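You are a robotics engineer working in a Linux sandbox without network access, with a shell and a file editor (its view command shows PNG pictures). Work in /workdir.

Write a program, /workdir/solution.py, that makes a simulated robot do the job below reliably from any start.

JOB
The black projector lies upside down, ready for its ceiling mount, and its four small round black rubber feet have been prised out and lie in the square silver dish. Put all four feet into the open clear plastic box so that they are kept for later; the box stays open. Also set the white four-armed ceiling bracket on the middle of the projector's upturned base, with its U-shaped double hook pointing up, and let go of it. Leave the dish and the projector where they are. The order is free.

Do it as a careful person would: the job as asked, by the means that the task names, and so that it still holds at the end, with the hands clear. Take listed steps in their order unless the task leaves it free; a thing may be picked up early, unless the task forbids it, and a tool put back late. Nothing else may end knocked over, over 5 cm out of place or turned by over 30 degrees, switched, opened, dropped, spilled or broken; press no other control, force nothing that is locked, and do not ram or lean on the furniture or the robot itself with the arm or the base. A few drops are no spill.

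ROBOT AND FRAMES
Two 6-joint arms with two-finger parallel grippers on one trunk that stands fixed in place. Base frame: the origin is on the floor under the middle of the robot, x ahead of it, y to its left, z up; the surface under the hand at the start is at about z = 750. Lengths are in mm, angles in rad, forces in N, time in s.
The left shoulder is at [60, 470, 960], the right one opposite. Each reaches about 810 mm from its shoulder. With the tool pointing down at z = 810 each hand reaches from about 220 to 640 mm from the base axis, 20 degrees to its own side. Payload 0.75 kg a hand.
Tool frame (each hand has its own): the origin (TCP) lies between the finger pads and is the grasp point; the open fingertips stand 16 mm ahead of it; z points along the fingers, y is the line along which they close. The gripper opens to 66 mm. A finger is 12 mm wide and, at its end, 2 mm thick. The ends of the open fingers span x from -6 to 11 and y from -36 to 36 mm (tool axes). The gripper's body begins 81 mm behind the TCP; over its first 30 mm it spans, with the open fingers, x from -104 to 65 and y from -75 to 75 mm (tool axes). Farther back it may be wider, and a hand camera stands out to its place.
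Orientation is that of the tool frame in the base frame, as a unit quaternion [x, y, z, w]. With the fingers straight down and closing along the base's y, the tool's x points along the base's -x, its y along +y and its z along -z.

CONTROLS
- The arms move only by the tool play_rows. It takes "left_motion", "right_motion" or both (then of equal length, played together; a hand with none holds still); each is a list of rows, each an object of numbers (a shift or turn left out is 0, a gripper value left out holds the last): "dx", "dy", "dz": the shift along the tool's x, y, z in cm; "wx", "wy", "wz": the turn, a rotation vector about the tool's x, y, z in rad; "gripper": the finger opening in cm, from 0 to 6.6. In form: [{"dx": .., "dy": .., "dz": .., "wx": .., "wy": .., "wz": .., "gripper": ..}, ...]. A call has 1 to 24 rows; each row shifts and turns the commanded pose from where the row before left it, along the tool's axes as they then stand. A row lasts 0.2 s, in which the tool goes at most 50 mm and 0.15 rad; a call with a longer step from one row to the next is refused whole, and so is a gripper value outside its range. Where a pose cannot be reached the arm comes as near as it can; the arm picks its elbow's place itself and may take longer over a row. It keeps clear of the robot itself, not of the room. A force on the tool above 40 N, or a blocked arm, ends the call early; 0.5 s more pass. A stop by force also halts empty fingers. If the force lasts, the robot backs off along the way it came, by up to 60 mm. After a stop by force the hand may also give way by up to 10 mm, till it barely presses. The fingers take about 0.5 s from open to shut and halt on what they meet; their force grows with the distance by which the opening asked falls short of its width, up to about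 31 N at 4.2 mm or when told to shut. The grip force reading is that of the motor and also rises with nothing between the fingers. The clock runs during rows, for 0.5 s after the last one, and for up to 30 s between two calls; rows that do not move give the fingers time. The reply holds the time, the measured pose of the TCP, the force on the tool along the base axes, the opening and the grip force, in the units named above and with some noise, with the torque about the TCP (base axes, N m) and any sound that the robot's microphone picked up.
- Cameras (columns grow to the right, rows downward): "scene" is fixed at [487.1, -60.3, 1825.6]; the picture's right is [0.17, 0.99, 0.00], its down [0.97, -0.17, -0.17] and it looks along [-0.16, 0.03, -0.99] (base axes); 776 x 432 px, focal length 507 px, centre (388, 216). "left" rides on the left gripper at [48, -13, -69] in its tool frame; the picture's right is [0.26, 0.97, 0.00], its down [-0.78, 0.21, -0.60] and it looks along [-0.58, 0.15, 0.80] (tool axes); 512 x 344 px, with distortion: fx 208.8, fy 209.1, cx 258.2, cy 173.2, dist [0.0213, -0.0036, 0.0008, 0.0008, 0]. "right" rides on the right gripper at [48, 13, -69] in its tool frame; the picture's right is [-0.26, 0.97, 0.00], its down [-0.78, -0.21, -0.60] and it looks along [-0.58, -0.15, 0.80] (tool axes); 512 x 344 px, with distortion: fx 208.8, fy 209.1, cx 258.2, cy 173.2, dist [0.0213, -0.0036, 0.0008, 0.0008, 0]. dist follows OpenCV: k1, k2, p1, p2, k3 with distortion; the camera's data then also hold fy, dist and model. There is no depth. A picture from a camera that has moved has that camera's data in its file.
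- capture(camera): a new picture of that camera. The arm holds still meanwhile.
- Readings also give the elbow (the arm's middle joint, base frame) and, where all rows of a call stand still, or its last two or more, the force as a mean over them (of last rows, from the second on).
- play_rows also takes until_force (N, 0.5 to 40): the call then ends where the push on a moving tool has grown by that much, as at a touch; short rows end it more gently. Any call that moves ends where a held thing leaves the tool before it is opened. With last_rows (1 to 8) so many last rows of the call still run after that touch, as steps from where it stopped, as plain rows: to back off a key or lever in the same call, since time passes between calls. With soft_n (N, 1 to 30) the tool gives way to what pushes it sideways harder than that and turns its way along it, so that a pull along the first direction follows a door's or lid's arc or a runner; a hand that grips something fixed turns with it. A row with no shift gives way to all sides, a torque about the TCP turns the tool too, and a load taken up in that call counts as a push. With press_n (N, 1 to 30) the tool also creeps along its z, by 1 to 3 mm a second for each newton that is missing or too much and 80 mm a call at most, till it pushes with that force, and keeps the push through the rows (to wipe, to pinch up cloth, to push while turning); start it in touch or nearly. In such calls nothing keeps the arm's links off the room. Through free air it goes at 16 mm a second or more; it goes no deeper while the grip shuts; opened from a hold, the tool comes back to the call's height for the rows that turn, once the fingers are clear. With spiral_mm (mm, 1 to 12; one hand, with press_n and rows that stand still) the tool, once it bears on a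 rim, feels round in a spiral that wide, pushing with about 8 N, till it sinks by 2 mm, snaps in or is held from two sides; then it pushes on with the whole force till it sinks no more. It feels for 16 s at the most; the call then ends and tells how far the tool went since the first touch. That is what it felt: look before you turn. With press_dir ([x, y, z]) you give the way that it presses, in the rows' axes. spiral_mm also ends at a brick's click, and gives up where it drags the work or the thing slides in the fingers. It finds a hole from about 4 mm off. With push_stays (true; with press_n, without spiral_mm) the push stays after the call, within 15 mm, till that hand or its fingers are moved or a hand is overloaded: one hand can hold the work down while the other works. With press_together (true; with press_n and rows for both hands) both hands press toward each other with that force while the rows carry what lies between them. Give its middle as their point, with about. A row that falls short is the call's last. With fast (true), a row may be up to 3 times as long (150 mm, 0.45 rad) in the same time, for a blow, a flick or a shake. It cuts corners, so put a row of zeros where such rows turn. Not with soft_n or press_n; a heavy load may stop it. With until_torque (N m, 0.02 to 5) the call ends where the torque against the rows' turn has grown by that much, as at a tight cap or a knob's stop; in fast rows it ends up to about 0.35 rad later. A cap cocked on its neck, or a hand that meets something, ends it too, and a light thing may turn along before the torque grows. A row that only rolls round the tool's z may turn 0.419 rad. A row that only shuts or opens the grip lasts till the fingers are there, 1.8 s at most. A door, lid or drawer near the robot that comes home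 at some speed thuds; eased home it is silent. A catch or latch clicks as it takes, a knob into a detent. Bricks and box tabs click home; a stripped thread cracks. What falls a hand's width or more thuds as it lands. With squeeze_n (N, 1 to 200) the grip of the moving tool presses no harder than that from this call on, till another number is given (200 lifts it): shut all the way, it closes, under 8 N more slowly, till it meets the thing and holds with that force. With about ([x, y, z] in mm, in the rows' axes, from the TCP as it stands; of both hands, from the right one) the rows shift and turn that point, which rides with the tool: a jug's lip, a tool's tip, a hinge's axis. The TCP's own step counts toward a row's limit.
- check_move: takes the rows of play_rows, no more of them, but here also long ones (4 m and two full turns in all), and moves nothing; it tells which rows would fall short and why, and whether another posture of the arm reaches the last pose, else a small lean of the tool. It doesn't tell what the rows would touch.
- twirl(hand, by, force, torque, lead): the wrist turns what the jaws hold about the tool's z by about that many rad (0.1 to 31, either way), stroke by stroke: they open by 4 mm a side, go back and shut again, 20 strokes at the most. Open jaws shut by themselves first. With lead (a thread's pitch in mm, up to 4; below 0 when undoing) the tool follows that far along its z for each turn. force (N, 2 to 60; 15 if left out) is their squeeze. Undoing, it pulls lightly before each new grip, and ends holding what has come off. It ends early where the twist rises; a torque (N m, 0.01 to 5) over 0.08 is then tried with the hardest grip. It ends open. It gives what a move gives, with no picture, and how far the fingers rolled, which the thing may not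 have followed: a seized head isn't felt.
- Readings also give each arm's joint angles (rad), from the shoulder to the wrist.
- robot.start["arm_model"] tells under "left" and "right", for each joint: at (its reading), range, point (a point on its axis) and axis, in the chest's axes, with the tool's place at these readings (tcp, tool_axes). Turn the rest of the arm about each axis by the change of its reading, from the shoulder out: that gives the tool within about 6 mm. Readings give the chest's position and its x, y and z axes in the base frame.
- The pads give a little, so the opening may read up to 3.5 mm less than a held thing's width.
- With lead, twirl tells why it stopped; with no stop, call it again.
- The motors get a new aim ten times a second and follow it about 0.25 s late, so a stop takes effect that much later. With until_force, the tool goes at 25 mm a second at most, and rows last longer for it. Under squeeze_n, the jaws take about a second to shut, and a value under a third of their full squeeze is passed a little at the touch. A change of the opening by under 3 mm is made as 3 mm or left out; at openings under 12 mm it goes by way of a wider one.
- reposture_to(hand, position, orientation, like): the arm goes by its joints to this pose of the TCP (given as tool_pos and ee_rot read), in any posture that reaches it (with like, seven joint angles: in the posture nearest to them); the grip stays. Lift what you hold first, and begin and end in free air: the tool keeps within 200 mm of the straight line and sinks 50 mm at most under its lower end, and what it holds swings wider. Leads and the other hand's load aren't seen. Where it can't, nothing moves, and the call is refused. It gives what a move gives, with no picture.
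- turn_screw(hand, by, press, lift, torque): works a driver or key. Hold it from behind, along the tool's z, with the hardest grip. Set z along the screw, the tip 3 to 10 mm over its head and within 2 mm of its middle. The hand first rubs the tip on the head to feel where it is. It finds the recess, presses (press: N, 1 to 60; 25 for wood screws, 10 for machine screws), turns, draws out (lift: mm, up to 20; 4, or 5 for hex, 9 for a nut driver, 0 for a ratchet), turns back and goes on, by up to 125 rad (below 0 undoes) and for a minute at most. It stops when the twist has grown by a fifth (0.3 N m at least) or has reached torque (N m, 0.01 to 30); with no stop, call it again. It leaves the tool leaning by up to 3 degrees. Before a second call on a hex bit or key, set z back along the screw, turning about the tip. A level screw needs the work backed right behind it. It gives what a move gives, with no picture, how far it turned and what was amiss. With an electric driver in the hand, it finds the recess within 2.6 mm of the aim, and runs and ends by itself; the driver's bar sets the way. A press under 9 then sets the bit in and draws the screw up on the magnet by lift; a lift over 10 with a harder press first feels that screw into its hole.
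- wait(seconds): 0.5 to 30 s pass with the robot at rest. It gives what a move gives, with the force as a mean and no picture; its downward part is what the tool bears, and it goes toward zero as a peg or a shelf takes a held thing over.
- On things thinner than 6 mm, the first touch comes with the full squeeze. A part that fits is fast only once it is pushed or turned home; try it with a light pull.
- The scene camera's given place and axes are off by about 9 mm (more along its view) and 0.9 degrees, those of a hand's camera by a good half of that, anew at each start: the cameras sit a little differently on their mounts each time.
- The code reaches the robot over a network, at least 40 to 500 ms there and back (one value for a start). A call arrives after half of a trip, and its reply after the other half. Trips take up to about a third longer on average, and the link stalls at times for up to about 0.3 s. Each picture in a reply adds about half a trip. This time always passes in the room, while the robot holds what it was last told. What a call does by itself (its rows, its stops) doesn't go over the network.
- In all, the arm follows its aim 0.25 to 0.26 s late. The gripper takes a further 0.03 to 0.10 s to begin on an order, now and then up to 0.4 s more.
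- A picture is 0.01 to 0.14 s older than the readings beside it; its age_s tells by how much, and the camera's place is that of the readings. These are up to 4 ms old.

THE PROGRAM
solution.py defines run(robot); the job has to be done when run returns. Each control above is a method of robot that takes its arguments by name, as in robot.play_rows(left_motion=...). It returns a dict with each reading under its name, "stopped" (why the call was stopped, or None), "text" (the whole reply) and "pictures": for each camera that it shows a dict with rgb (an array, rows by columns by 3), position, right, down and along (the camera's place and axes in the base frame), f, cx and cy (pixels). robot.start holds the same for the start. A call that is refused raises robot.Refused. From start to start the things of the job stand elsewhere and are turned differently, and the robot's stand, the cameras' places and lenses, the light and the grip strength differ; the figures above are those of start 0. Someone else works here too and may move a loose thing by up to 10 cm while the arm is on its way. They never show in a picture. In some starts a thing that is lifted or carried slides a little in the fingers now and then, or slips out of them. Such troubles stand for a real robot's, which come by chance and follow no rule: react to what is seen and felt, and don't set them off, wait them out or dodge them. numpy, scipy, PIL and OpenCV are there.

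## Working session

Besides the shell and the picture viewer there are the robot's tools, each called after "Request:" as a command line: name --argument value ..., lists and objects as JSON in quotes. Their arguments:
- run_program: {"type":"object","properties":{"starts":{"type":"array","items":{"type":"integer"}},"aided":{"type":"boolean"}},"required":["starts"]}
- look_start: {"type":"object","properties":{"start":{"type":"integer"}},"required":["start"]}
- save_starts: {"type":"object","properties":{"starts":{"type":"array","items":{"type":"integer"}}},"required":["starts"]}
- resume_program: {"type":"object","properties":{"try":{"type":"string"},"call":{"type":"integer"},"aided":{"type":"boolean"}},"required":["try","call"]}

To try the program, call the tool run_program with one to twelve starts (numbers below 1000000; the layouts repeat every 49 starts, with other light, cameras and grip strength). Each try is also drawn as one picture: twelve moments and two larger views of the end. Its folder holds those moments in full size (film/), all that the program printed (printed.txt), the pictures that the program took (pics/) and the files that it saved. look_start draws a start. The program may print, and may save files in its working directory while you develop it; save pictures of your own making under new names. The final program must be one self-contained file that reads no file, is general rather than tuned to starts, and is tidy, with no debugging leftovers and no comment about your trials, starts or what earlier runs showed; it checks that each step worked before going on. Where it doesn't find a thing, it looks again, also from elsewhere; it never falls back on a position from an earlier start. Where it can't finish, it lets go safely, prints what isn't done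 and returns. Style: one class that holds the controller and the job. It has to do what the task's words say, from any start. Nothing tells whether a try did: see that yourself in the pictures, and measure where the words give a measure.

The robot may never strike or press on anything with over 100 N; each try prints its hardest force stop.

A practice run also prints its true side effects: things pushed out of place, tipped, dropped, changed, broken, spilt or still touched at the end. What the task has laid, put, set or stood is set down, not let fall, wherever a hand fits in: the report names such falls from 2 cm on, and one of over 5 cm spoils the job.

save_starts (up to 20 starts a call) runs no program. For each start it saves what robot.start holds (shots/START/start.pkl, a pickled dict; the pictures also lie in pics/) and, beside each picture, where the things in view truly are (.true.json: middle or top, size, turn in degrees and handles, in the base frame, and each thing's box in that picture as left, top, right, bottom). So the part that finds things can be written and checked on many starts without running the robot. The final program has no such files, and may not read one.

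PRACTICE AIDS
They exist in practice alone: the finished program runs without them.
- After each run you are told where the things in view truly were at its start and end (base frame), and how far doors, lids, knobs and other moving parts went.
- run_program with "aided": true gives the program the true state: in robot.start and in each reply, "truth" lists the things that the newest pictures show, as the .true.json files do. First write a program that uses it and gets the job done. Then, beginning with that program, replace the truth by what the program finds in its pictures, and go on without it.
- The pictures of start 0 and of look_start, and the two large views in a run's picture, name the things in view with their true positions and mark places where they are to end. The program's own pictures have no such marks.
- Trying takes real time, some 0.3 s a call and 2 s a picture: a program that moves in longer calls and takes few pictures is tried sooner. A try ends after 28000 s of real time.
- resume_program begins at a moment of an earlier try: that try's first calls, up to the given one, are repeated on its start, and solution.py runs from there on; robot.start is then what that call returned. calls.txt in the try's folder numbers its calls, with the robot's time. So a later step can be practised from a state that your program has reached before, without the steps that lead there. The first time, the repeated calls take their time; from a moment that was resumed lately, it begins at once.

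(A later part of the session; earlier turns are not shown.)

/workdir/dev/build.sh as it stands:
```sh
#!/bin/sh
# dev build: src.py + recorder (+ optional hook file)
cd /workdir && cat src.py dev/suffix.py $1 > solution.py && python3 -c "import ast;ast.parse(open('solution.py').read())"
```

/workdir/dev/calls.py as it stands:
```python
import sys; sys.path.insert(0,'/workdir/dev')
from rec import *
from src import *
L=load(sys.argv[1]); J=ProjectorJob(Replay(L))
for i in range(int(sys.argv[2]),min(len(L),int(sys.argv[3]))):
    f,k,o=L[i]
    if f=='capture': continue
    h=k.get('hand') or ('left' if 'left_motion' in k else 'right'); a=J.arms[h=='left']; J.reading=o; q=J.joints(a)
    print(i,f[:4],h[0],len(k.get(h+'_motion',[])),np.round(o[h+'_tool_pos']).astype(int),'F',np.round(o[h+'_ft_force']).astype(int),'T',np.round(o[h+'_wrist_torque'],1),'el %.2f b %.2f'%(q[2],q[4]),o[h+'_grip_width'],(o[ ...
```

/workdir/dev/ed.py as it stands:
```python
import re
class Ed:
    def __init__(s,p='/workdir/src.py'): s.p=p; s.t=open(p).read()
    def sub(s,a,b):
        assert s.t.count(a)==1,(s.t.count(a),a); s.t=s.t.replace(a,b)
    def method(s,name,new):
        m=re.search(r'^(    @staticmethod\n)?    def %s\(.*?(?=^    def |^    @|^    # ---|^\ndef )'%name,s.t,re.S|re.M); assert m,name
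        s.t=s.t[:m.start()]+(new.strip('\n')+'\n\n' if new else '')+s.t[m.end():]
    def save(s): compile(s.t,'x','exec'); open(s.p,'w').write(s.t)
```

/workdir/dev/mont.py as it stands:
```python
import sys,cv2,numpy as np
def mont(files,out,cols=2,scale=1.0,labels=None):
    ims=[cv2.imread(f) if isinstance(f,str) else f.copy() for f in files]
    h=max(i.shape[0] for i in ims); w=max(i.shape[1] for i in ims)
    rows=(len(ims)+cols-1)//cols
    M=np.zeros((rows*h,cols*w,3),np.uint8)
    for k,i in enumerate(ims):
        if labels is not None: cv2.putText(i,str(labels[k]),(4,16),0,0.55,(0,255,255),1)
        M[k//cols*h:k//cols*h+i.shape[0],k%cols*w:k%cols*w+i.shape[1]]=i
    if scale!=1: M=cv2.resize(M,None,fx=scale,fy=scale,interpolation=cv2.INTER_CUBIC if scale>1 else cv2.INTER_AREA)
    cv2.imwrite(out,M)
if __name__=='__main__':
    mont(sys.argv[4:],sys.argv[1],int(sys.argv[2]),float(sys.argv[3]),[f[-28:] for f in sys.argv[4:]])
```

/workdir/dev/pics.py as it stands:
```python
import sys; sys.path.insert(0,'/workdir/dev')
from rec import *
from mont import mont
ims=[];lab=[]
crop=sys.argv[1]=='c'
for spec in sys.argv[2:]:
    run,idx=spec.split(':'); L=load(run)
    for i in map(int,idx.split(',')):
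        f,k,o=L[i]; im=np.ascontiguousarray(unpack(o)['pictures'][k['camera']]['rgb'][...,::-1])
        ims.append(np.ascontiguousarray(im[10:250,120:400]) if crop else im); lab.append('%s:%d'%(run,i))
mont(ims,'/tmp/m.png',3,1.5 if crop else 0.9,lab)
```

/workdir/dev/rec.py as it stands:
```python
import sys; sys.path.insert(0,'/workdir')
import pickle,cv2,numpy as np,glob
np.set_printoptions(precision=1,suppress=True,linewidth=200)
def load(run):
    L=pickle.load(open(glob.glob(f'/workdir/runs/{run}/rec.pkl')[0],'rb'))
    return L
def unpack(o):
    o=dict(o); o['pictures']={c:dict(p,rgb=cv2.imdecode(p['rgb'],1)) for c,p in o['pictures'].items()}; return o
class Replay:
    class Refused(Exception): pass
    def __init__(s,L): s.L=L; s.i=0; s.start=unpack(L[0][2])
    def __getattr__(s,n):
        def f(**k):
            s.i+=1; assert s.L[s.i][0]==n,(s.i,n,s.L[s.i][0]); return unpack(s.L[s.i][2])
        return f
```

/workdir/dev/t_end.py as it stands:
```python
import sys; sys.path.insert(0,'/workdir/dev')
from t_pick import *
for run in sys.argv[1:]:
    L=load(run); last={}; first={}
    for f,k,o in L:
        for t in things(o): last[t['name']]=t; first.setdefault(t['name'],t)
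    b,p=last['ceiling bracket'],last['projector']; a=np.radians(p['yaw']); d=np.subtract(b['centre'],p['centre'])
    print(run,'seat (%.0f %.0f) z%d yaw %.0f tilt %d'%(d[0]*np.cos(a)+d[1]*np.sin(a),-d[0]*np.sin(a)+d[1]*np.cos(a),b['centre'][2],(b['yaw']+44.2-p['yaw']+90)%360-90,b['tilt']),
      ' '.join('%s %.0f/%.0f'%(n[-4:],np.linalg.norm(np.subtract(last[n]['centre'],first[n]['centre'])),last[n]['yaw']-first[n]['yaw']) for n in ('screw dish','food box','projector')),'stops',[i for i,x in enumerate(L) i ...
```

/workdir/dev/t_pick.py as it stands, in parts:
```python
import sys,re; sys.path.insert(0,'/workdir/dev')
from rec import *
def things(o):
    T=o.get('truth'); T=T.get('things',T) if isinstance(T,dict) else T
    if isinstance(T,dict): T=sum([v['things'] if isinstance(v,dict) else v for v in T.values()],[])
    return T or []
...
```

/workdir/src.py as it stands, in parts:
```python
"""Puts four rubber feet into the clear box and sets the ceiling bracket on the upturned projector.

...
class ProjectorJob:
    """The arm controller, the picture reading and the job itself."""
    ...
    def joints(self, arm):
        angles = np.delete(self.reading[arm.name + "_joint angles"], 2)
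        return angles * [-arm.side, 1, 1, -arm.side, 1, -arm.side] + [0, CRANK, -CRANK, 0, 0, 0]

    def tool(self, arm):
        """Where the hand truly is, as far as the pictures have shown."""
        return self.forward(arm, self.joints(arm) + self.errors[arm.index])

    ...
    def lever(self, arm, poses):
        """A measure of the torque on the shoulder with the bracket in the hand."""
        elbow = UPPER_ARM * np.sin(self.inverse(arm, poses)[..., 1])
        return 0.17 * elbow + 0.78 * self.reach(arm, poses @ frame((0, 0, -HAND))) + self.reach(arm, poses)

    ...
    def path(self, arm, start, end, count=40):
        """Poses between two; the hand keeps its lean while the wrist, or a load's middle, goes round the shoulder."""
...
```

View /workdir/runs/034_start72/film.png

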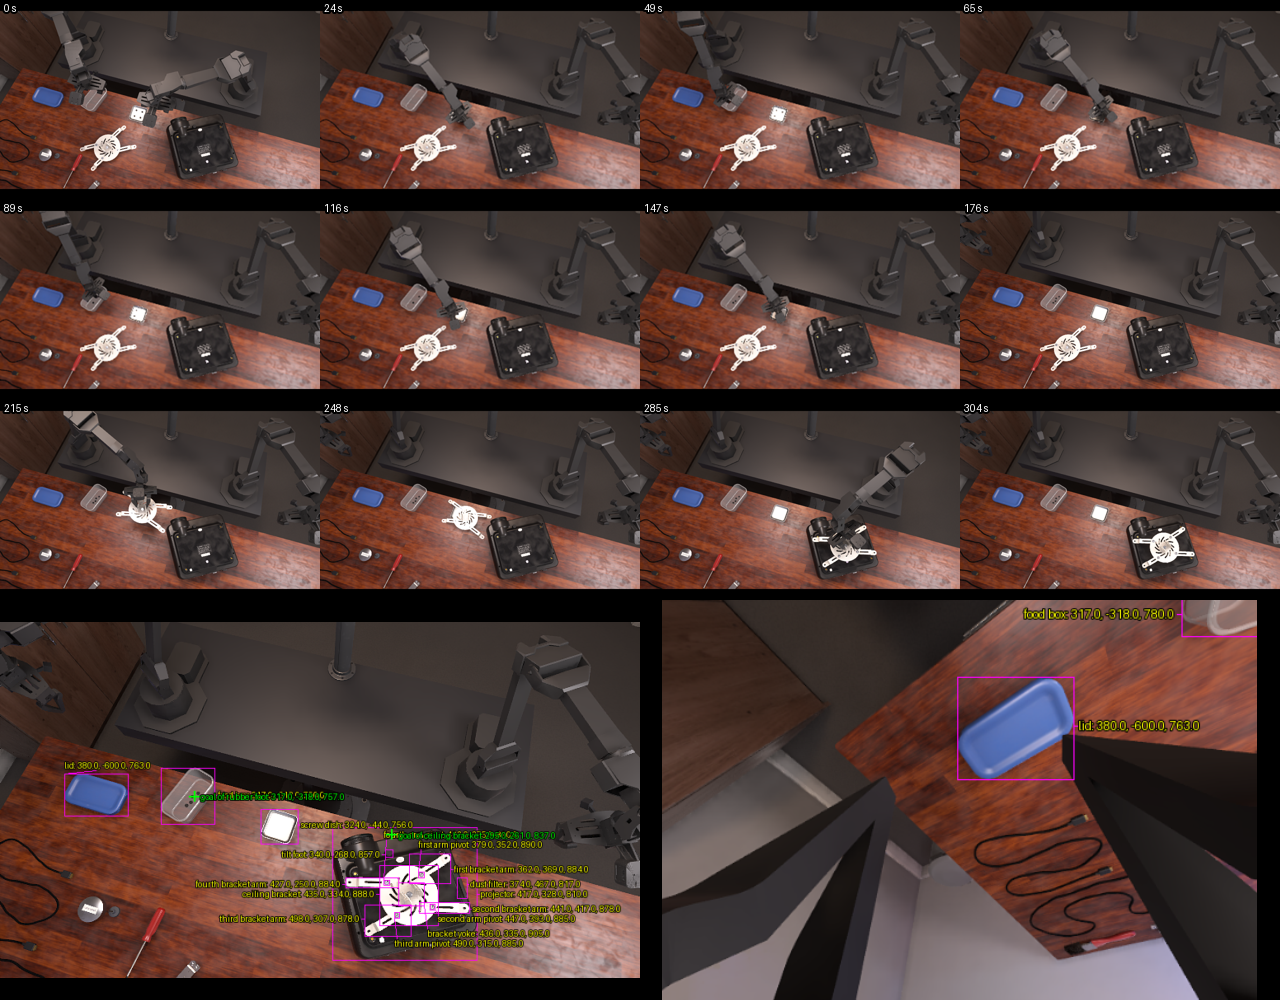

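```bash
cd /workdir; export OMP_NUM_THREADS=1; python - <<'E'
import sys,os; sys.path.insert(0,'/workdir/dev')
from t_pick import *
o=[]
for run in sorted(os.listdir('runs')):
    if run<'015': continue
    try:
        L=load(run); last={}
        for f,k,r in L:
            for t in things(r): last[t['name']]=t
        b,p=last['ceiling bracket'],last['projector']; a=np.radians(p['yaw']); d=np.subtract(b['centre'],p['centre'])
        if b['centre'][2]>850: o.append((round(-d[0]*np.sin(a)+d[1]*np.cos(a)),round(d[0]*np.cos(a)+d[1]*np.sin(a)),round((b['yaw']+44.2-p['yaw']+90)%360-90),int(b['tilt'])))
    except Exception as e: pass
print(len(o),' '.join('y%d,x%d,w%d:t%d'%x for x in sorted(o)))
E
```

```text
25 y8,x-2,w0:t4 y8,x0,w180:t4 y8,x4,w-1:t4 y8,x4,w0:t4 y8,x7,w-1:t4 y10,x9,w-1:t4 y11,x-2,w180:t4 y11,x-2,w180:t4 y13,x4,w180:t4 y14,x-1,w180:t3 y14,x1,w180:t4 y14,x1,w181:t4 y15,x-2,w180:t4 y15,x1,w0:t3 y15,x2,w0:t3 y15,x3,w0:t0 y17,x-3,w0:t0 y17,x2,w0:t0 y17,x4,w180:t0 y18,x3,w172:t0 y18,x7,w181:t4 y19,x-1,w-1:t4 y19,x0,w181:t4 y19,x3,w0:t4 y22,x6,w181:t4
```

```bash
cd /workdir && export OMP_NUM_THREADS=1; python - <<'E'
import sys; sys.path.insert(0,'dev')
from ed import Ed
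e=Ed()
e.sub("SEAT = (2, 14, 112)","SEAT = (1, 11, 112)")
e.sub('''        risk = np.r_[np.abs(askew) / 4, risk[np.isfinite(risk)]]
''','''        turning = 1 - ends[:, :3, 0] @ self.things["bracket"][:3, 0]
        risk = np.r_[np.abs(askew) / 4, risk[np.isfinite(risk)]] + turning / 20
''')
e.save()
E
sh dev/build.sh
```

```text
(no output)
```

Request:
run_program --starts '[105,109,111,115,122,102,117,110]' --aided true

```text
start 105: the program ran to its end; ended at 339 s after 181 calls; force stops 0; side effects: none; picture: runs/035_start105/film.png
truly, at the start (base frame, mm): rubber foot middle [312.0, -82.0, 756.0], turned -90.0 degrees; food box middle [363.0, -330.0, 780.0], turned -28.0 degrees; rubber foot middle [348.0, -82.0, 756.0], turned -90.0 degrees; rubber foot middle [348.0, -118.0, 756.0], turned -90.0 degrees; ceiling bracket middle [560.0, -200.0, 775.0], turned -90.0 degrees; projector middle [511.0, 183.0, 810.0], turned -37.0 degrees; screw dish middle [330.0, -100.0, 756.0], turned -90.0 degrees; tilt foot middle [466.0, 97.0, 857.0], turned -37.0 degrees; lens cap middle [482.0, 9.0, 822.0], turned -37.0 degrees; focus ring middle [488.0, 17.0, 822.0], turned to 20.0 degrees (shut 0.0, open 120.0); first bracket arm middle [481.0, -185.0, 767.0], slid to 0.0 (shut -46.0, open 24.0); second bracket arm middle [544.0, -117.0, 767.0], slid to -0.0 (shut -48.0, open 22.0); first arm pivot middle [502.0, -197.0, 774.0], turned to 0.0 degrees (shut -60.0, open 40.0); second arm pivot middle [557.0, -139.0, 774.0], turned to 0.0 degrees (shut -60.0, open 40.0); fourth arm pivot middle [563.0, -260.0, 774.0], turned to -0.0 degrees (shut -60.0, open 40.0); bracket yoke middle [560.0, -199.0, 792.0], turned to 0.0 degrees (shut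 0.0, open 360.0)
truly, at the end (base frame, mm): food box middle [363.0, -330.0, 780.0], turned -28.0 degrees; rubber foot middle [372.0, -334.0, 757.0], turned -82.0 degrees; rubber foot middle [383.0, -348.0, 757.0], turned -23.0 degrees; ceiling bracket middle [519.0, 191.0, 889.0], turned -81.0 degrees; projector middle [511.0, 183.0, 810.0], turned -37.0 degrees; screw dish middle [333.0, -96.0, 756.0], turned -90.0 degrees; lid middle [380.0, -650.0, 763.0], turned -90.0 degrees; dust filter middle [417.0, 292.0, 817.0], turned -37.0 degrees
truly, parts that move: focus ring turns from 0 (shut) to 120 (open) degrees: 20 at the start, 20 to 20 on the way, 20 at the end; first bracket arm slides from -46 (shut) to 24 (open) mm: 0 at the start, 0 to 0.1 on the way, 0.1 at the end; second bracket arm slides from -48 (shut) to 22 (open) mm: -0 at the start, -0 to -0 on the way, 0 at the end; first arm pivot turns from -60 (shut) to 40 (open) degrees: 0 at the start, -1.9 to 0.9 on the way, -1.9 at the end; second arm pivot turns from -60 (shut) to 40 (open) degrees: 0 at the start, 0 to 1.2 on the way, 1.2 at the end; fourth arm pivot turns from -60 (shut) to 40 (open) degrees: -0 at the start, -0.9 to -0 on the way, -0.9 at the end; bracket yoke turns from 0 (shut) to 360 (open) degrees: 0 at the start, -0.4 to 1.2 on the way, 1.2 at the end; fourth bracket arm slides from -48 (shut) to 22 (open) mm: 0 at the start, 0 to 0 on the way, -0 at the end
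calls 182 seated True cpu 18 feet 4

start 109: the program ran to its end; ended at 301 s after 150 calls; force stops 0; side effects: none; picture: runs/035_start109/film.png
truly, at the start (base frame, mm): rubber foot middle [362.0, -32.0, 756.0], turned -90.0 degrees; food box middle [405.0, -279.0, 780.0], turned -141.0 degrees; rubber foot middle [362.0, -68.0, 756.0], turned -90.0 degrees; rubber foot middle [398.0, -32.0, 756.0], turned -90.0 degrees; rubber foot middle [398.0, -68.0, 756.0], turned -90.0 degrees; ceiling bracket middle [610.0, -150.0, 775.0], turned -90.0 degrees; projector middle [485.0, 276.0, 810.0], turned -62.0 degrees; screw dish middle [380.0, -50.0, 756.0], turned -90.0 degrees; lens cap middle [386.0, 131.0, 822.0], turned -62.0 degrees; focus ring middle [394.0, 136.0, 822.0], turned to 20.0 degrees (shut 0.0, open 120.0); tilt foot middle [407.0, 217.0, 857.0], turned -62.0 degrees; first arm pivot middle [552.0, -147.0, 774.0], turned to 0.0 degrees (shut -60.0, open 40.0); fourth arm pivot middle [613.0, -211.0, 774.0], turned to -0.0 degrees (shut -60.0, open 40.0); first bracket arm middle [531.0, -135.0, 767.0], slid to 0.0 (shut -46.0, open 24.0); bracket yoke middle [610.0, -150.0, 792.0], turned to 0.0 degrees (shut 0.0, open 360.0); fourth bracket arm middle [626.0, -233.0, 767.0], slid to 0.0 (shut -48.0, open 22.0)
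truly, at the end (base frame, mm): food box middle [405.0, -279.0, 780.0], turned -141.0 degrees; ceiling bracket middle [495.0, 281.0, 889.0], turned 75.0 degrees; projector middle [485.0, 276.0, 810.0], turned -62.0 degrees; screw dish middle [377.0, -46.0, 756.0], turned -87.0 degrees; lid middle [430.0, -600.0, 763.0], turned -90.0 degrees; dust filter middle [445.0, 415.0, 817.0], turned -62.0 degrees; third bracket arm middle [431.0, 308.0, 884.0], slid to -0.0 (shut -34.0, open 36.0); fourth bracket arm middle [501.0, 365.0, 878.0], slid to -0.0 (shut -48.0, open 22.0); third arm pivot middle [440.0, 299.0, 890.0], turned to -0.2 degrees (shut -60.0, open 40.0); fourth arm pivot middle [508.0, 340.0, 885.0], turned to -0.2 degrees (shut -60.0, open 40.0); bracket yoke middle [495.0, 281.0, 906.0], turned to -1.0 degrees (shut 0.0, open 360.0)
truly, parts that move: focus ring turns from 0 (shut) to 120 (open) degrees: 20 at the start, 20 to 20 on the way, 20 at the end; first arm pivot turns from -60 (shut) to 40 (open) degrees: 0 at the start, -1 to 0.2 on the way, -0.2 at the end; fourth arm pivot turns from -60 (shut) to 40 (open) degrees: -0 at the start, -0.2 to 0.2 on the way, -0.2 at the end; first bracket arm slides from -46 (shut) to 24 (open) mm: 0 at the start, 0 to 0 on the way, 0 at the end; bracket yoke turns from 0 (shut) to 360 (open) degrees: 0 at the start, -1 to 0.1 on the way, -1 at the end; fourth bracket arm slides from -48 (shut) to 22 (open) mm: 0 at the start, 0 to 0 on the way, -0 at the end; second bracket arm slides from -48 (shut) to 22 (open) mm: -0 at the start, -0 to -0 on the way, 0 at the end; second arm pivot turns from -60 (shut) to 40 (open) degrees: 0 at the start, -0.1 to 0.5 on the way, 0.5 at the end
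calls 151 seated True cpu 16 feet 4

start 111: the program ran to its end; ended at 361 s after 161 calls; force stops 1, the hardest at 40 N; side effects: none; picture: runs/035_start111/film.png
truly, at the start (base frame, mm): rubber foot middle [362.0, -32.0, 756.0], turned -90.0 degrees; food box middle [442.0, -295.0, 780.0], turned 179.0 degrees; rubber foot middle [362.0, -68.0, 756.0], turned -90.0 degrees; rubber foot middle [398.0, -32.0, 756.0], turned -90.0 degrees; rubber foot middle [398.0, -68.0, 756.0], turned -90.0 degrees; ceiling bracket middle [610.0, -150.0, 775.0], turned -90.0 degrees; projector middle [474.0, 257.0, 810.0], turned -7.0 degrees; screw dish middle [380.0, -50.0, 756.0], turned -90.0 degrees; tilt foot middle [477.0, 160.0, 857.0], turned -7.0 degrees; dust filter middle [337.0, 304.0, 817.0], turned -7.0 degrees; lens cap middle [535.0, 92.0, 822.0], turned -7.0 degrees; focus ring middle [536.0, 102.0, 822.0], turned to 20.0 degrees (shut 0.0, open 120.0); first bracket arm middle [531.0, -135.0, 767.0], slid to 0.0 (shut -46.0, open 24.0); first arm pivot middle [552.0, -147.0, 774.0], turned to 0.0 degrees (shut -60.0, open 40.0); bracket yoke middle [610.0, -150.0, 792.0], turned to 0.0 degrees (shut 0.0, open 360.0); fourth arm pivot middle [613.0, -211.0, 774.0], turned to -0.0 degrees (shut -60.0, open 40.0)
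truly, at the end (base frame, mm): rubber foot middle [452.0, -295.0, 757.0], turned -55.0 degrees; food box middle [442.0, -295.0, 780.0], turned 179.0 degrees; rubber foot middle [435.0, -302.0, 757.0], turned -53.0 degrees; rubber foot middle [418.0, -296.0, 757.0], turned -50.0 degrees; ceiling bracket middle [478.0, 266.0, 889.0], turned -51.0 degrees; projector middle [474.0, 257.0, 810.0], turned -7.0 degrees; screw dish middle [375.0, -40.0, 756.0], turned -93.0 degrees; lid middle [430.0, -600.0, 763.0], turned -90.0 degrees; second bracket arm middle [414.0, 321.0, 878.0], slid to -0.0 (shut -48.0, open 22.0); second arm pivot middle [438.0, 312.0, 885.0], turned to 0.3 degrees (shut -60.0, open 40.0); dust filter middle [337.0, 304.0, 817.0], turned -7.0 degrees; bracket yoke middle [478.0, 268.0, 906.0], turned to 2.4 degrees (shut 0.0, open 360.0); third arm pivot middle [525.0, 300.0, 885.0], turned to -0.1 degrees (shut -60.0, open 40.0); first bracket arm middle [406.0, 230.0, 884.0], slid to -0.0 (shut -46.0, open 24.0); first arm pivot middle [430.0, 233.0, 890.0], turned to -3.8 degrees (shut -60.0, open 40.0)
truly, parts that move: focus ring turns from 0 (shut) to 120 (open) degrees: 20 at the start, 20 to 20 on the way, 20 at the end; first bracket arm slides from -46 (shut) to 24 (open) mm: 0 at the start, 0 to 0 on the way, -0 at the end; first arm pivot turns from -60 (shut) to 40 (open) degrees: 0 at the start, -3.8 to 0.1 on the way, -3.8 at the end; bracket yoke turns from 0 (shut) to 360 (open) degrees: 0 at the start, -0.2 to 2.4 on the way, 2.4 at the end; fourth arm pivot turns from -60 (shut) to 40 (open) degrees: -0 at the start, -0.4 to 0.2 on the way, -0.2 at the end; second bracket arm slides from -48 (shut) to 22 (open) mm: -0 at the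 start, -0 to -0 on the way, -0 at the end; second arm pivot turns from -60 (shut) to 40 (open) degrees: 0 at the start, -0.1 to 0.4 on the way, 0.3 at the end; fourth bracket arm slides from -48 (shut) to 22 (open) mm: 0 at the start, 0 to 0 on the way, -0 at the end
move_bracket was cut short: stopped in row 12 (left hand): the force on the tool passed its limit at 40 N (the readings are from after the stop); the commanded pose is now the measured one
calls 162 seated True cpu 21 feet 4

start 115: the program ran to its end; ended at 435 s after 213 calls; force stops 0; side effects: none; picture: runs/035_start115/film.png
truly, at the start (base frame, mm): food box middle [360.0, -176.0, 780.0], turned 5.0 degrees; rubber foot middle [348.0, -32.0, 756.0], turned -90.0 degrees; rubber foot middle [348.0, -68.0, 756.0], turned -90.0 degrees; ceiling bracket middle [560.0, -150.0, 775.0], turned -90.0 degrees; projector middle [438.0, 233.0, 810.0], turned -49.0 degrees; screw dish middle [330.0, -50.0, 756.0], turned -90.0 degrees; tilt foot middle [375.0, 159.0, 857.0], turned -49.0 degrees; lens cap middle [373.0, 70.0, 822.0], turned -49.0 degrees; focus ring middle [380.0, 77.0, 822.0], turned to 20.0 degrees (shut 0.0, open 120.0); first arm pivot middle [502.0, -147.0, 774.0], turned to 0.0 degrees (shut -60.0, open 40.0); fourth arm pivot middle [563.0, -211.0, 774.0], turned to -0.0 degrees (shut -60.0, open 40.0); dust filter middle [368.0, 360.0, 817.0], turned -49.0 degrees; bracket yoke middle [560.0, -150.0, 792.0], turned to 0.0 degrees (shut 0.0, open 360.0); first bracket arm middle [481.0, -135.0, 767.0], slid to 0.0 (shut -46.0, open 24.0); fourth bracket arm middle [576.0, -233.0, 767.0], slid to 0.0 (shut -48.0, open 22.0); second arm pivot middle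 [557.0, -90.0, 774.0], turned to 0.0 degrees (shut -60.0, open 40.0)
truly, at the end (base frame, mm): food box middle [360.0, -176.0, 780.0], turned 5.0 degrees; ceiling bracket middle [450.0, 242.0, 889.0], turned -93.0 degrees; projector middle [438.0, 233.0, 810.0], turned -49.0 degrees; screw dish middle [332.0, -48.0, 756.0], turned -89.0 degrees; lid middle [380.0, -600.0, 763.0], turned -90.0 degrees; dust filter middle [368.0, 360.0, 817.0], turned -49.0 degrees; second bracket arm middle [437.0, 325.0, 880.0], slid to 0.0 (shut -48.0, open 22.0); second arm pivot middle [450.0, 302.0, 887.0], turned to 1.7 degrees (shut -60.0, open 40.0); first bracket arm middle [371.0, 260.0, 884.0], slid to 0.1 (shut -46.0, open 24.0); first arm pivot middle [392.0, 248.0, 890.0], turned to 1.3 degrees (shut -60.0, open 40.0); bracket yoke middle [451.0, 242.0, 906.0], turned to 1.5 degrees (shut 0.0, open 360.0)
truly, parts that move: focus ring turns from 0 (shut) to 120 (open) degrees: 20 at the start, 20 to 20 on the way, 20 at the end; first arm pivot turns from -60 (shut) to 40 (open) degrees: 0 at the start, 0 to 2.2 on the way, 1.3 at the end; fourth arm pivot turns from -60 (shut) to 40 (open) degrees: -0 at the start, -0.9 to -0 on the way, -0.9 at the end; bracket yoke turns from 0 (shut) to 360 (open) degrees: 0 at the start, 0 to 1.5 on the way, 1.5 at the end; first bracket arm slides from -46 (shut) to 24 (open) mm: 0 at the start, 0 to 0.1 on the way, 0.1 at the end; fourth bracket arm slides from -48 (shut) to 22 (open) mm: 0 at the start, 0 to 0 on the way, -0 at the end; second arm pivot turns from -60 (shut) to 40 (open) degrees: 0 at the start, 0 to 1.7 on the way, 1.7 at the end; second bracket arm slides from -48 (shut) to 22 (open) mm: -0 at the start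, -0 to -0 on the way, 0 at the end
calls 214 seated True cpu 22 feet 4

start 122: the program ran to its end; ended at 323 s after 158 calls; force stops 0; side effects: none; picture: runs/035_start122/film.png
truly, at the start (base frame, mm): rubber foot middle [362.0, -32.0, 756.0], turned -90.0 degrees; food box middle [382.0, -281.0, 780.0], turned -32.0 degrees; rubber foot middle [362.0, -68.0, 756.0], turned -90.0 degrees; rubber foot middle [398.0, -32.0, 756.0], turned -90.0 degrees; rubber foot middle [398.0, -68.0, 756.0], turned -90.0 degrees; ceiling bracket middle [610.0, -150.0, 775.0], turned -90.0 degrees; projector middle [517.0, 271.0, 810.0], turned -93.0 degrees; screw dish middle [380.0, -50.0, 756.0], turned -90.0 degrees; lens cap middle [357.0, 198.0, 822.0], turned -93.0 degrees; focus ring middle [367.0, 198.0, 822.0], turned to 20.0 degrees (shut 0.0, open 120.0); tilt foot middle [420.0, 261.0, 857.0], turned -93.0 degrees; first bracket arm middle [531.0, -135.0, 767.0], slid to 0.0 (shut -46.0, open 24.0); first arm pivot middle [552.0, -147.0, 774.0], turned to 0.0 degrees (shut -60.0, open 40.0); bracket yoke middle [610.0, -149.0, 792.0], turned to 0.0 degrees (shut 0.0, open 360.0)
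truly, at the end (base frame, mm): food box middle [382.0, -281.0, 780.0], turned -32.0 degrees; rubber foot middle [398.0, -300.0, 757.0], turned -82.0 degrees; ceiling bracket middle [534.0, 270.0, 889.0], turned 43.0 degrees; projector middle [517.0, 271.0, 810.0], turned -93.0 degrees; screw dish middle [388.0, -48.0, 756.0], turned -91.0 degrees; lid middle [430.0, -600.0, 763.0], turned -90.0 degrees; third bracket arm middle [493.0, 326.0, 884.0], slid to -0.0 (shut -34.0, open 36.0); third arm pivot middle [497.0, 314.0, 890.0], turned to 0.2 degrees (shut -60.0, open 40.0); dust filter middle [554.0, 411.0, 817.0], turned -93.0 degrees; tilt foot middle [420.0, 261.0, 857.0], turned -93.0 degrees
truly, parts that move: focus ring turns from 0 (shut) to 120 (open) degrees: 20 at the start, 20 to 20 on the way, 20 at the end; first bracket arm slides from -46 (shut) to 24 (open) mm: 0 at the start, 0 to 0 on the way, -0 at the end; first arm pivot turns from -60 (shut) to 40 (open) degrees: 0 at the start, -1.2 to 0 on the way, -1 at the end; bracket yoke turns from 0 (shut) to 360 (open) degrees: 0 at the start, -0.7 to 0.4 on the way, -0.7 at the end; second bracket arm slides from -48 (shut) to 22 (open) mm: -0 at the start, -0 to -0 on the way, 0 at the end; second arm pivot turns from -60 (shut) to 40 (open) degrees: 0 at the start, -0.3 to 0.7 on the way, 0.7 at the end; fourth arm pivot turns from -60 (shut) to 40 (open) degrees: -0 at the start, -0.1 to 0.6 on the way, -0.1 at the end; fourth bracket arm slides from -48 (shut) to 22 (open) mm: 0 at the start, 0 to 0 on the way, 0 at the end
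calls 159 seated True cpu 17 feet 4

start 102: the program ran to its end; ended at 300 s after 145 calls; force stops 0; side effects: none; picture: runs/035_start102/film.png
truly, at the start (base frame, mm): rubber foot middle [312.0, 18.0, 756.0], turned -90.0 degrees; food box middle [307.0, -223.0, 780.0], turned 163.0 degrees; rubber foot middle [312.0, -18.0, 756.0], turned -90.0 degrees; rubber foot middle [348.0, 18.0, 756.0], turned -90.0 degrees; rubber foot middle [348.0, -18.0, 756.0], turned -90.0 degrees; ceiling bracket middle [560.0, -100.0, 775.0], turned -90.0 degrees; projector middle [340.0, 236.0, 810.0], turned -90.0 degrees; screw dish middle [330.0, 0.0, 756.0], turned -90.0 degrees; tilt foot middle [244.0, 220.0, 857.0], turned -90.0 degrees; focus ring middle [195.0, 154.0, 822.0], turned to 20.0 degrees (shut 0.0, open 120.0); lens cap middle [185.0, 154.0, 822.0], turned -90.0 degrees; lid middle [380.0, -550.0, 763.0], turned -90.0 degrees; dust filter middle [369.0, 379.0, 817.0], turned -90.0 degrees; first bracket arm middle [481.0, -85.0, 767.0], slid to 0.0 (shut -46.0, open 24.0); second bracket arm middle [544.0, -17.0, 767.0], slid to -0.0 (shut -48.0, open 22.0); video lead plug middle [620.0, -520.0, 755.0], turned 0.0 degrees
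truly, at the end (base frame, mm): rubber foot middle [316.0, -228.0, 757.0], turned -81.0 degrees; food box middle [307.0, -223.0, 780.0], turned 163.0 degrees; rubber foot middle [298.0, -229.0, 757.0], turned -18.0 degrees; rubber foot middle [329.0, -239.0, 757.0], turned -77.0 degrees; rubber foot middle [283.0, -217.0, 757.0], turned -14.0 degrees; ceiling bracket middle [354.0, 233.0, 889.0], turned -134.0 degrees; projector middle [340.0, 236.0, 810.0], turned -90.0 degrees; screw dish middle [331.0, 1.0, 756.0], turned -90.0 degrees; lid middle [380.0, -550.0, 763.0], turned -90.0 degrees; dust filter middle [369.0, 379.0, 817.0], turned -90.0 degrees; first bracket arm middle [307.0, 299.0, 884.0], slid to -0.0 (shut -46.0, open 24.0); first arm pivot middle [315.0, 276.0, 890.0], turned to -0.3 degrees (shut -60.0, open 40.0); second bracket arm middle [400.0, 304.0, 878.0], slid to -0.1 (shut -48.0, open 22.0); second arm pivot middle [394.0, 279.0, 885.0], turned to 1.0 degrees (shut -60.0, open 40.0); bracket yoke middle [356.0, 234.0, 906.0], turned to -0.3 degrees (shut 0.0, open 360.0); tilt foot middle [244.0, 220.0, 857.0], turned -90.0 degrees
truly, parts that move: focus ring turns from 0 (shut) to 120 (open) degrees: 20 at the start, 20 to 20 on the way, 20 at the end; first bracket arm slides from -46 (shut) to 24 (open) mm: 0 at the start, -0.1 to 0 on the way, -0 at the end; second bracket arm slides from -48 (shut) to 22 (open) mm: -0 at the start, -0.1 to -0 on the way, -0.1 at the end; bracket yoke turns from 0 (shut) to 360 (open) degrees: 0 at the start, -0.3 to 0.9 on the way, -0.3 at the end; fourth arm pivot turns from -60 (shut) to 40 (open) degrees: -0 at the start, -0.8 to 0.2 on the way, -0.8 at the end; third arm pivot turns from -60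 (shut) to 40 (open) degrees: -0 at the start, -0.3 to -0 on the way, -0.3 at the end; first arm pivot turns from -60 (shut) to 40 (open) degrees: 0 at the start, -1 to 0 on the way, -0.3 at the end; fourth bracket arm slides from -48 (shut) to 22 (open) mm: 0 at the start, 0 to 0.1 on the way, 0.1 at the end
calls 146 seated True cpu 20 feet 4

start 117: the program ran to its end; ended at 295 s after 152 calls; force stops 0; side effects: none; picture: runs/035_start117/film.png
truly, at the start (base frame, mm): rubber foot middle [312.0, 18.0, 756.0], turned -90.0 degrees; food box middle [382.0, -177.0, 780.0], turned 66.0 degrees; rubber foot middle [312.0, -18.0, 756.0], turned -90.0 degrees; rubber foot middle [348.0, 18.0, 756.0], turned -90.0 degrees; rubber foot middle [348.0, -18.0, 756.0], turned -90.0 degrees; ceiling bracket middle [560.0, -100.0, 775.0], turned -90.0 degrees; projector middle [386.0, 277.0, 810.0], turned -88.0 degrees; screw dish middle [330.0, 0.0, 756.0], turned -90.0 degrees; tilt foot middle [290.0, 258.0, 857.0], turned -88.0 degrees; focus ring middle [243.0, 191.0, 822.0], turned to 20.0 degrees (shut 0.0, open 120.0); lens cap middle [233.0, 191.0, 822.0], turned -88.0 degrees; first bracket arm middle [481.0, -85.0, 767.0], slid to 0.0 (shut -46.0, open 24.0); first arm pivot middle [502.0, -97.0, 774.0], turned to 0.0 degrees (shut -60.0, open 40.0); bracket yoke middle [560.0, -99.0, 792.0], turned to 0.0 degrees (shut 0.0, open 360.0); fourth arm pivot middle [563.0, -160.0, 774.0], turned to -0.0 degrees (shut -60.0, open 40.0); second arm pivot middle [557.0, -39.0, 774.0], turned to 0.0 degrees (shut -60.0, open 40.0)
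truly, at the end (base frame, mm): rubber foot middle [380.0, -183.0, 757.0], turned -149.0 degrees; food box middle [382.0, -177.0, 780.0], turned 66.0 degrees; ceiling bracket middle [395.0, 277.0, 889.0], turned 48.0 degrees; projector middle [386.0, 277.0, 810.0], turned -88.0 degrees; screw dish middle [341.0, -10.0, 756.0], turned -88.0 degrees; lid middle [380.0, -550.0, 763.0], turned -90.0 degrees; dust filter middle [411.0, 420.0, 817.0], turned -88.0 degrees; third bracket arm middle [350.0, 330.0, 884.0], slid to 0.0 (shut -34.0, open 36.0); third arm pivot middle [355.0, 319.0, 891.0], turned to -0.4 degrees (shut -60.0, open 40.0); fourth bracket arm middle [439.0, 349.0, 878.0], slid to -0.0 (shut -48.0, open 22.0); fourth arm pivot middle [434.0, 324.0, 885.0], turned to -0.1 degrees (shut -60.0, open 40.0); bracket yoke middle [396.0, 277.0, 906.0], turned to -0.1 degrees (shut 0.0, open 360.0); tilt foot middle [290.0, 258.0, 857.0], turned -88.0 degrees; second arm pivot middle [357.0, 230.0, 891.0], turned to 0.7 degrees (shut -60.0, open 40.0)
truly, parts that move: focus ring turns from 0 (shut) to 120 (open) degrees: 20 at the start, 20 to 20 on the way, 20 at the end; first bracket arm slides from -46 (shut) to 24 (open) mm: 0 at the start, 0 to 0 on the way, -0 at the end; first arm pivot turns from -60 (shut) to 40 (open) degrees: 0 at the start, 0 to 0.6 on the way, 0.1 at the end; bracket yoke turns from 0 (shut) to 360 (open) degrees: 0 at the start, -0.4 to 0.2 on the way, -0.1 at the end; fourth arm pivot turns from -60 (shut) to 40 (open) degrees: -0 at the start, -0.2 to -0 on the way, -0.1 at the end; second arm pivot turns from -60 (shut) to 40 (open) degrees: 0 at the start, -0.1 to 0.7 on the way, 0.7 at the end; second bracket arm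 slides from -48 (shut) to 22 (open) mm: -0 at the start, -0 to -0 on the way, -0 at the end; fourth bracket arm slides from -48 (shut) to 22 (open) mm: 0 at the start, 0 to 0 on the way, -0 at the end
calls 153 seated True cpu 15 feet 4

start 110: the program ran to its end; ended at 274 s after 146 calls; force stops 0; side effects: none; picture: runs/035_start110/film.png
truly, at the start (base frame, mm): rubber foot middle [312.0, -32.0, 756.0], turned -90.0 degrees; food box middle [389.0, -231.0, 780.0], turned 65.0 degrees; rubber foot middle [312.0, -68.0, 756.0], turned -90.0 degrees; rubber foot middle [348.0, -32.0, 756.0], turned -90.0 degrees; rubber foot middle [348.0, -68.0, 756.0], turned -90.0 degrees; ceiling bracket middle [560.0, -150.0, 775.0], turned -90.0 degrees; projector middle [480.0, 218.0, 810.0], turned -115.0 degrees; screw dish middle [330.0, -50.0, 756.0], turned -90.0 degrees; focus ring middle [314.0, 205.0, 822.0], turned to 20.0 degrees (shut 0.0, open 120.0); tilt foot middle [386.0, 244.0, 857.0], turned -115.0 degrees; lens cap middle [305.0, 209.0, 822.0], turned -115.0 degrees; first bracket arm middle [481.0, -135.0, 767.0], slid to 0.0 (shut -46.0, open 24.0); first arm pivot middle [502.0, -147.0, 774.0], turned to 0.0 degrees (shut -60.0, open 40.0); second bracket arm middle [544.0, -67.0, 767.0], slid to -0.0 (shut -48.0, open 22.0); second arm pivot middle [557.0, -89.0, 774.0], turned to 0.0 degrees (shut -60.0, open 40.0); bracket yoke middle [560.0, -149.0, 792.0], turned to 0.0 degrees (shut 0.0, open 360.0)
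truly, at the end (base frame, mm): food box middle [389.0, -231.0, 780.0], turned 65.0 degrees; ceiling bracket middle [492.0, 216.0, 889.0], turned 22.0 degrees; projector middle [480.0, 218.0, 810.0], turned -115.0 degrees; screw dish middle [334.0, -49.0, 756.0], turned -88.0 degrees; lid middle [380.0, -600.0, 763.0], turned -90.0 degrees; third bracket arm middle [474.0, 283.0, 884.0], slid to -0.0 (shut -34.0, open 36.0); third arm pivot middle [474.0, 271.0, 890.0], turned to 1.0 degrees (shut -60.0, open 40.0); tilt foot middle [386.0, 244.0, 857.0], turned -115.0 degrees
truly, parts that move: focus ring turns from 0 (shut) to 120 (open) degrees: 20 at the start, 20 to 20 on the way, 20 at the end; first bracket arm slides from -46 (shut) to 24 (open) mm: 0 at the start, 0 to 0.1 on the way, 0.1 at the end; first arm pivot turns from -60 (shut) to 40 (open) degrees: 0 at the start, 0 to 1.5 on the way, 0.2 at the end; second bracket arm slides from -48 (shut) to 22 (open) mm: -0 at the start, -0 to -0 on the way, 0 at the end; second arm pivot turns from -60 (shut) to 40 (open) degrees: 0 at the start, -0.1 to 0.9 on the way, 0.9 at the end; bracket yoke turns from 0 (shut) to 360 (open) degrees: 0 at the start, -2.6 to 0.2 on the way, -2.6 at the end; fourth arm pivot turns from -60 (shut) to 40 (open) degrees: -0 at the start, -0.3 to -0 on the way, -0.3 at the end; fourth bracket arm slides from -48 (shut) to 22 (open) mm: 0 at the start, 0 to 0 on the way, -0 at the end
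calls 147 seated True cpu 15 feet 4
```

```bash
cd /workdir; export OMP_NUM_THREADS=1; python dev/t_end.py $(ls runs | grep ^035) 2>&1 | cut -c1-120; for r in 111 115 105; do echo == $r; grep -E "pick_foot.*False|put_foot.*False|take_bracket|CUT" runs/035_start$r/trace.txt | cut -c1-170; done
```

```text
035_start102 seat (3 14) z889 yaw 0 tilt 4 dish 1/0  box 0/0 ctor 0/0 stops []
035_start105 seat (2 11) z889 yaw 0 tilt 4 dish 5/0  box 0/0 ctor 0/0 stops []
035_start109 seat (0 11) z889 yaw 181 tilt 4 dish 5/3  box 0/0 ctor 0/0 stops []
035_start110 seat (-3 12) z889 yaw 181 tilt 4 dish 4/2  box 0/0 ctor 0/0 stops []
035_start111 seat (3 9) z889 yaw 0 tilt 4 dish 11/-3  box 0/0 ctor 0/0 stops [129]
035_start115 seat (1 15) z889 yaw 0 tilt 2 dish 3/1  box 0/0 ctor 0/0 stops []
035_start117 seat (0 9) z889 yaw 180 tilt 4 dish 15/2  box 0/0 ctor 0/0 stops []
035_start122 seat (0 17) z889 yaw 180 tilt 4 dish 8/-1  box 0/0 ctor 0/0 stops []
== 111
 97  take_bracket(leg(R hold<-0.0 0.0 59.7 y113.8 t35.0> slid<558.3 -168.9 750.0 y-46.0 t0.0> goal<447.0 -56.0 750.0 y-6.0 t0.0>)) -> True
118 move_bracket() CUT stopped in row 12 (left hand): the force on the tool passed 
121  take_bracket(leg(L hold<-0.5 1.2 59.6 y-66.2 t45.0> slid<448.4 -53.8 750.0 y-5.7 t0.0> goal<470.6 266.0 862.0 y-7.4 t0.0>)) -> True
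129  carry_bracket(leg(L hold<-0.5 1.2 59.6 y-66.2 t45.0> slid<448.4 -53.8 750.0 y-5.7 t0.0> goal<470.6 266.0 862.0 y-7.4 t0.0>)) CUT stopped in row 12 (left hand): the f
129   carry_over(L, <470.3 267.3 921.6 y-73.6 t45.0>) CUT stopped in row 12 (left hand): the force on the tool passed 
129    move(L, <448.5 -51.9 958.8 y-71.5 t45.1>) CUT stopped in row 12 (left hand): the force on the tool passed 
139  take_bracket(leg(L hold<-0.8 1.8 59.5 y-66.2 t50.0> slid<445.5 -52.9 750.0 y-6.7 t0.0> goal<470.7 265.9 862.0 y-7.3 t0.0>)) -> True
== 115
 98  take_bracket(leg(R hold<-0.3 0.6 59.7 y113.8 t30.0> slid<562.2 -156.8 750.0 y-46.7 t0.0> goal<393.0 -56.0 750.0 y0.0 t0.0>)) -> True
125  take_bracket(leg(R hold<-0.8 1.9 59.4 y113.8 t20.0> slid<396.0 -56.4 750.0 y-0.2 t0.0> goal<384.0 -47.0 750.0 y0.0 t0.0>)) -> True
153  take_bracket(leg(R hold<-0.8 1.9 59.4 y113.8 t20.0> slid<385.1 -44.7 750.0 y0.3 t0.0> goal<384.0 -56.0 750.0 y0.0 t0.0>)) -> True
181  take_bracket(leg(L hold<0.3 -0.6 59.7 y-66.2 t30.0> slid<386.6 -54.0 750.0 y0.2 t0.0> goal<452.0 239.0 862.0 y-49.9 t0.0>)) -> True
== 105
105  take_bracket(leg(R hold<-0.6 1.3 59.6 y113.8 t25.0> slid<557.7 -204.2 750.0 y-46.4 t0.0> goal<384.0 -101.0 750.0 y0.0 t0.0>)) -> True
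129  take_bracket(leg(R hold<-1.8 4.1 58.3 y113.8 t0.0> slid<388.0 -100.5 750.0 y0.1 t0.0> goal<384.0 -101.0 750.0 y0.0 t0.0>)) -> True
157  take_bracket(leg(L hold<-0.3 0.6 59.7 y-66.2 t40.0> slid<383.8 -97.7 750.0 y0.4 t0.0> goal<518.3 189.7 862.0 y-37.7 t0.0>)) -> True
```

```bash
cd /workdir && export OMP_NUM_THREADS=1; python dev/calls.py 035_start111 127 139;  python dev/calls.py 035_start111 145 152; cat dev/t_stop.py; python - <<'E'
import sys,os; sys.path.insert(0,'/workdir/dev')
from rec import *
from src import *
for run in sorted(os.listdir('runs')):
    if run<'030': continue
    L=load(run); J=ProjectorJob(Replay(L)); a=J.arms[1]
    for i in range(2,len(L)):
        f,k,o=L[i]
        if f=='play_rows' and 'left_motion' in k and k['left_motion'][0].get('gripper')==0 and o['left_grip_width']>30:
            J.reading=o; q0=J.joints(a); T0=J.lever(a,J.tool(a)); 
            j=i+1
            while j<len(L)-1 and L[j][0]=='play_rows' and len(L[j][1].get('left_motion',[]))==24 and not L[j][2]['stopped']: j+=1
            J.reading=L[j][2]; q1=J.joints(a)
            if T0>1030: print(run,'T%d'%T0,'sh %.2f>%.2f el %.2f>%.2f b %.2f'%(q0[1],q1[1],q0[2],q1[2],q0[4]),'z%d'%L[j][2]['left_tool_pos'][2],[int(np.linalg.norm(L[m][2]['left_ft_force'])) for m in range(i+1,j+1)],'STOP' if L[j][2]['stopped'] else '')
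E
```

```text
127 play l 7 [458 -50 812] F [10 -9 -4] T [ 0.1  0.2 -0.2] el 1.09 b 0.36 66.0 
128 play l 2 [458 -49 812] F [ 1 -1  1] T [-0.3  0.2 -0.1] el 1.09 b 0.36 37.8 
129 play l 24 [452 -45 813] F [ 6 -6  0] T [ 0.2  0.2 -0.2] el 1.08 b 0.42 37.8  row 12 (left hand): the force on t
130 repo l 0 [453 -44 812] F [-2  1  8] T [ 0.2  0.2 -0.2] el 1.08 b 0.42 37.8 
131 play l 12 [453 -45 813] F [-6  5 -5] T [-0.4 -0.4  0.3] el 1.08 b 0.41 37.8 
132 play l 9 [454 -47 813] F [ 4 -6 -1] T [0.2 0.1 0. ] el 1.07 b 0.41 37.8 
133 play l 9 [454 -49 813] F [ 6 -8  0] T [ 0.3  0.4 -0.2] el 1.07 b 0.40 37.8 
134 play l 2 [454 -47 811] F [-8  7  0] T [-0.2 -0.2  0.2] el 1.07 b 0.40 65.7 
135 play l 9 [452 -46 889] F [-8  7 -2] T [-0.  -0.1  0. ] el 1.06 b 0.52 65.7 
136 play l 24 [ 303  604 1056] F [12  7  5] T [ 0.1 -0.4 -0. ] el 1.71 b 1.49 65.7 
137 play l 4 [ 269  612 1067] F [1 3 0] T [-0.1  0.2 -0. ] el 1.72 b 1.58 65.7 
145 play l 7 [454 -46 811] F [ 4 -2 -4] T [-0.   0.2 -0.3] el 1.17 b 0.33 65.7 
146 play l 2 [454 -46 811] F [ 4 -7 -1] T [ 0.2 -0.1  0.2] el 1.17 b 0.33 37.8 
147 play l 24 [450 -48 953] F [ -1  -1 -16] T [-0.2 -0.2  0.3] el 1.10 b 0.51 37.8 
148 play l 6 [449 -49 964] F [ 4 -4 -3] T [ 0.3  0.2 -0.3] el 1.09 b 0.53 37.8 
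149 play l 24 [490 213 960] F [19 -7 -9] T [ 0.3 -0.2  0.2] el 1.63 b 0.80 37.8 
150 play l 7 [478 273 959] F [ 4  0 -7] T [-0.2  0.  -0. ] el 1.74 b 0.89 37.8 
import sys,re; sys.path.insert(0,'/workdir/dev')
from rec import *; from mont import mont
from src import *
im=np.full((500,1000,3),255,np.uint8)
for y in range(-40,41,10): cv2.line(im,(0,250-6*y),(1000,250-6*y),(200,)*3); cv2.putText(im,str(y),(0,250-6*y),0,.4,(0,0,0))
for x in np.arange(.4,2.3,.1): cv2.line(im,(int(500*x-170),0),(int(500*x-170),500),(225,)*3); cv2.putText(im,'%.1f'%x,(int(500*x-170),495),0,.4,(0,0,0))
for run in sys.argv[1:]:
    L=load(run); J=ProjectorJob(Replay(L)); prev=L[0][2]; out=[]
    for i,(f,k,o) in enumerate(L):
        if f=='play_rows':
            a=J.arms['left_motion' in k]; J.reading=prev; q0=J.joints(a); J.reading=o; q=J.joints(a); P=J.forward(a,q)
            F=np.array(o[a.name+'_ft_force']); fr=F[:2]@unit((P[:3,3]-a.shoulder)[:2]); ld=30<o[a.name+'_grip_width']<46
            cv2.circle(im,(int(500*q[2]-170),int(250-6*np.sign(fr)*np.linalg.norm(F))),3 if ld else 2,(0,0,255) if ld else (200,0,0),-1)
            if ld and (o['stopped'] or np.abs(q-q0).max()>.06): out.append('%d%s %.2f>%.2f sh%d r%d%s'%(i,a.name[0],q0[2],q[2],1000*(q-q0)[1],J.reach(a,P),' STOP'+o['stopped'][14:17] if o['stopped'] else ''))
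        if f!='capture': prev=o
    print(run,'; '.join(out))
cv2.imwrite('/tmp/m.png',im)
033_start56 T1114 sh 1.08>0.86 el 1.05>0.92 b 0.32 z955 [14, 12] 
033_start63 T1111 sh 1.26>1.02 el 0.76>0.71 b 1.13 z963 [13, 21] 
033_start80 T1081 sh 1.04>0.79 el 0.99>0.94 b 0.70 z957 [6, 30, 8] 
034_start129 T1099 sh 1.08>0.80 el 0.94>0.96 b 0.70 z951 [6, 28, 18] 
034_start63 T1108 sh 1.08>0.67 el 0.91>1.14 b 0.66 z949 [9, 25, 7] 
035_start102 T1069 sh 1.01>0.78 el 1.14>1.00 b 0.46 z960 [12, 8] 
035_start105 T1102 sh 1.05>0.84 el 1.05>0.90 b 0.38 z957 [17, 3] 
035_start109 T1098 sh 1.05>0.84 el 1.04>0.89 b 0.49 z960 [10, 19] 
035_start110 T1038 sh 0.96>0.75 el 1.20>1.03 b 0.44 z950 [13, 5] 
035_start111 T1103 sh 1.05>1.04 el 1.09>1.08 b 0.36 z812 [8] STOP
035_start111 T1088 sh 1.04>0.78 el 1.17>1.09 b 0.33 z964 [15, 6] 
035_start115 T1060 sh 0.99>0.59 el 1.09>1.27 b 0.56 z954 [11, 22, 9] 
035_start122 T1098 sh 1.03>0.80 el 1.11>0.99 b 0.28 z966 [14, 4] 
```

```bash
cd /workdir && export OMP_NUM_THREADS=1; sed -n '/def build_models/,/def silhouette/p' src.py; python dev/pics.py c 035_start111:123,141
```

```text
    def build_models(self):
        """For each thing its edges, their height, its symmetry, and how much it counts to be paler and to be less red
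        than the table."""
        disc, arms = self.outline(142, 142, 71, frame((0, 0, 26)), 2), []
        for root, hole in zip(ARM_ROOTS, ARM_HOLES):
            way = unit(hole - root)
            end = level((*hole, 0), np.degrees(np.arctan2(way[1], way[0])))
            pad = self.outline(63, 21, 10.5, end @ frame((-20, 0, 2)), 2, 4)
            bar = self.outline(120, 21, 1, end @ frame((-60, 0, 22)), 1)
            arms += [pad[(pad[:, :2] - hole) @ way > -16],
                     bar[((bar[:, :2] - hole) @ way < -30) & (np.hypot(*bar[:, :2].T) > 76)]]
            disc = disc[np.linalg.norm(disc[:, :2] - root - 12 * way, axis=1) > 17]
        stickers = [self.outline(*size, frame((x, y, 116)), spacing=2.5) for x, y, *size in STICKERS]
        body = self.outline(304, 276, 30, frame((4, 2, 86)), 55, 10)
        body = body[(body[:, 1] > -120) | (np.abs(body[:, 0] - 82) > 55)]
        table = {"dish": (self.outline(90, 90, 13, frame((0, 0, 11.5)), spacing=4), 11.5, 90, 0, 150),
                 "box": (self.outline(162, 90, 24, frame((0, 0, 60))), 60, 180, 1, 100),
                 "bracket": (np.vstack([disc] + arms), 24, 360, 1, 0),
                 "projector": (np.vstack([body] + stickers), 116, 360, 1, 150)}
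        return {name: SimpleNamespace(edges=edges, top=top, period=period, pale=pale, grey=grey)
                for name, (edges, top, period, pale, grey) in table.items()}

    @staticmethod
    def silhouette(view, model, pose):Traceback (most recent call last):
  File "/workdir/dev/pics.py", line 9, in <module>
    f,k,o=L[i]; im=np.ascontiguousarray(unpack(o)['pictures'][k['camera']]['rgb'][...,::-1])
                                                              ~^^^^^^^^^^
KeyError: 'camera'
```

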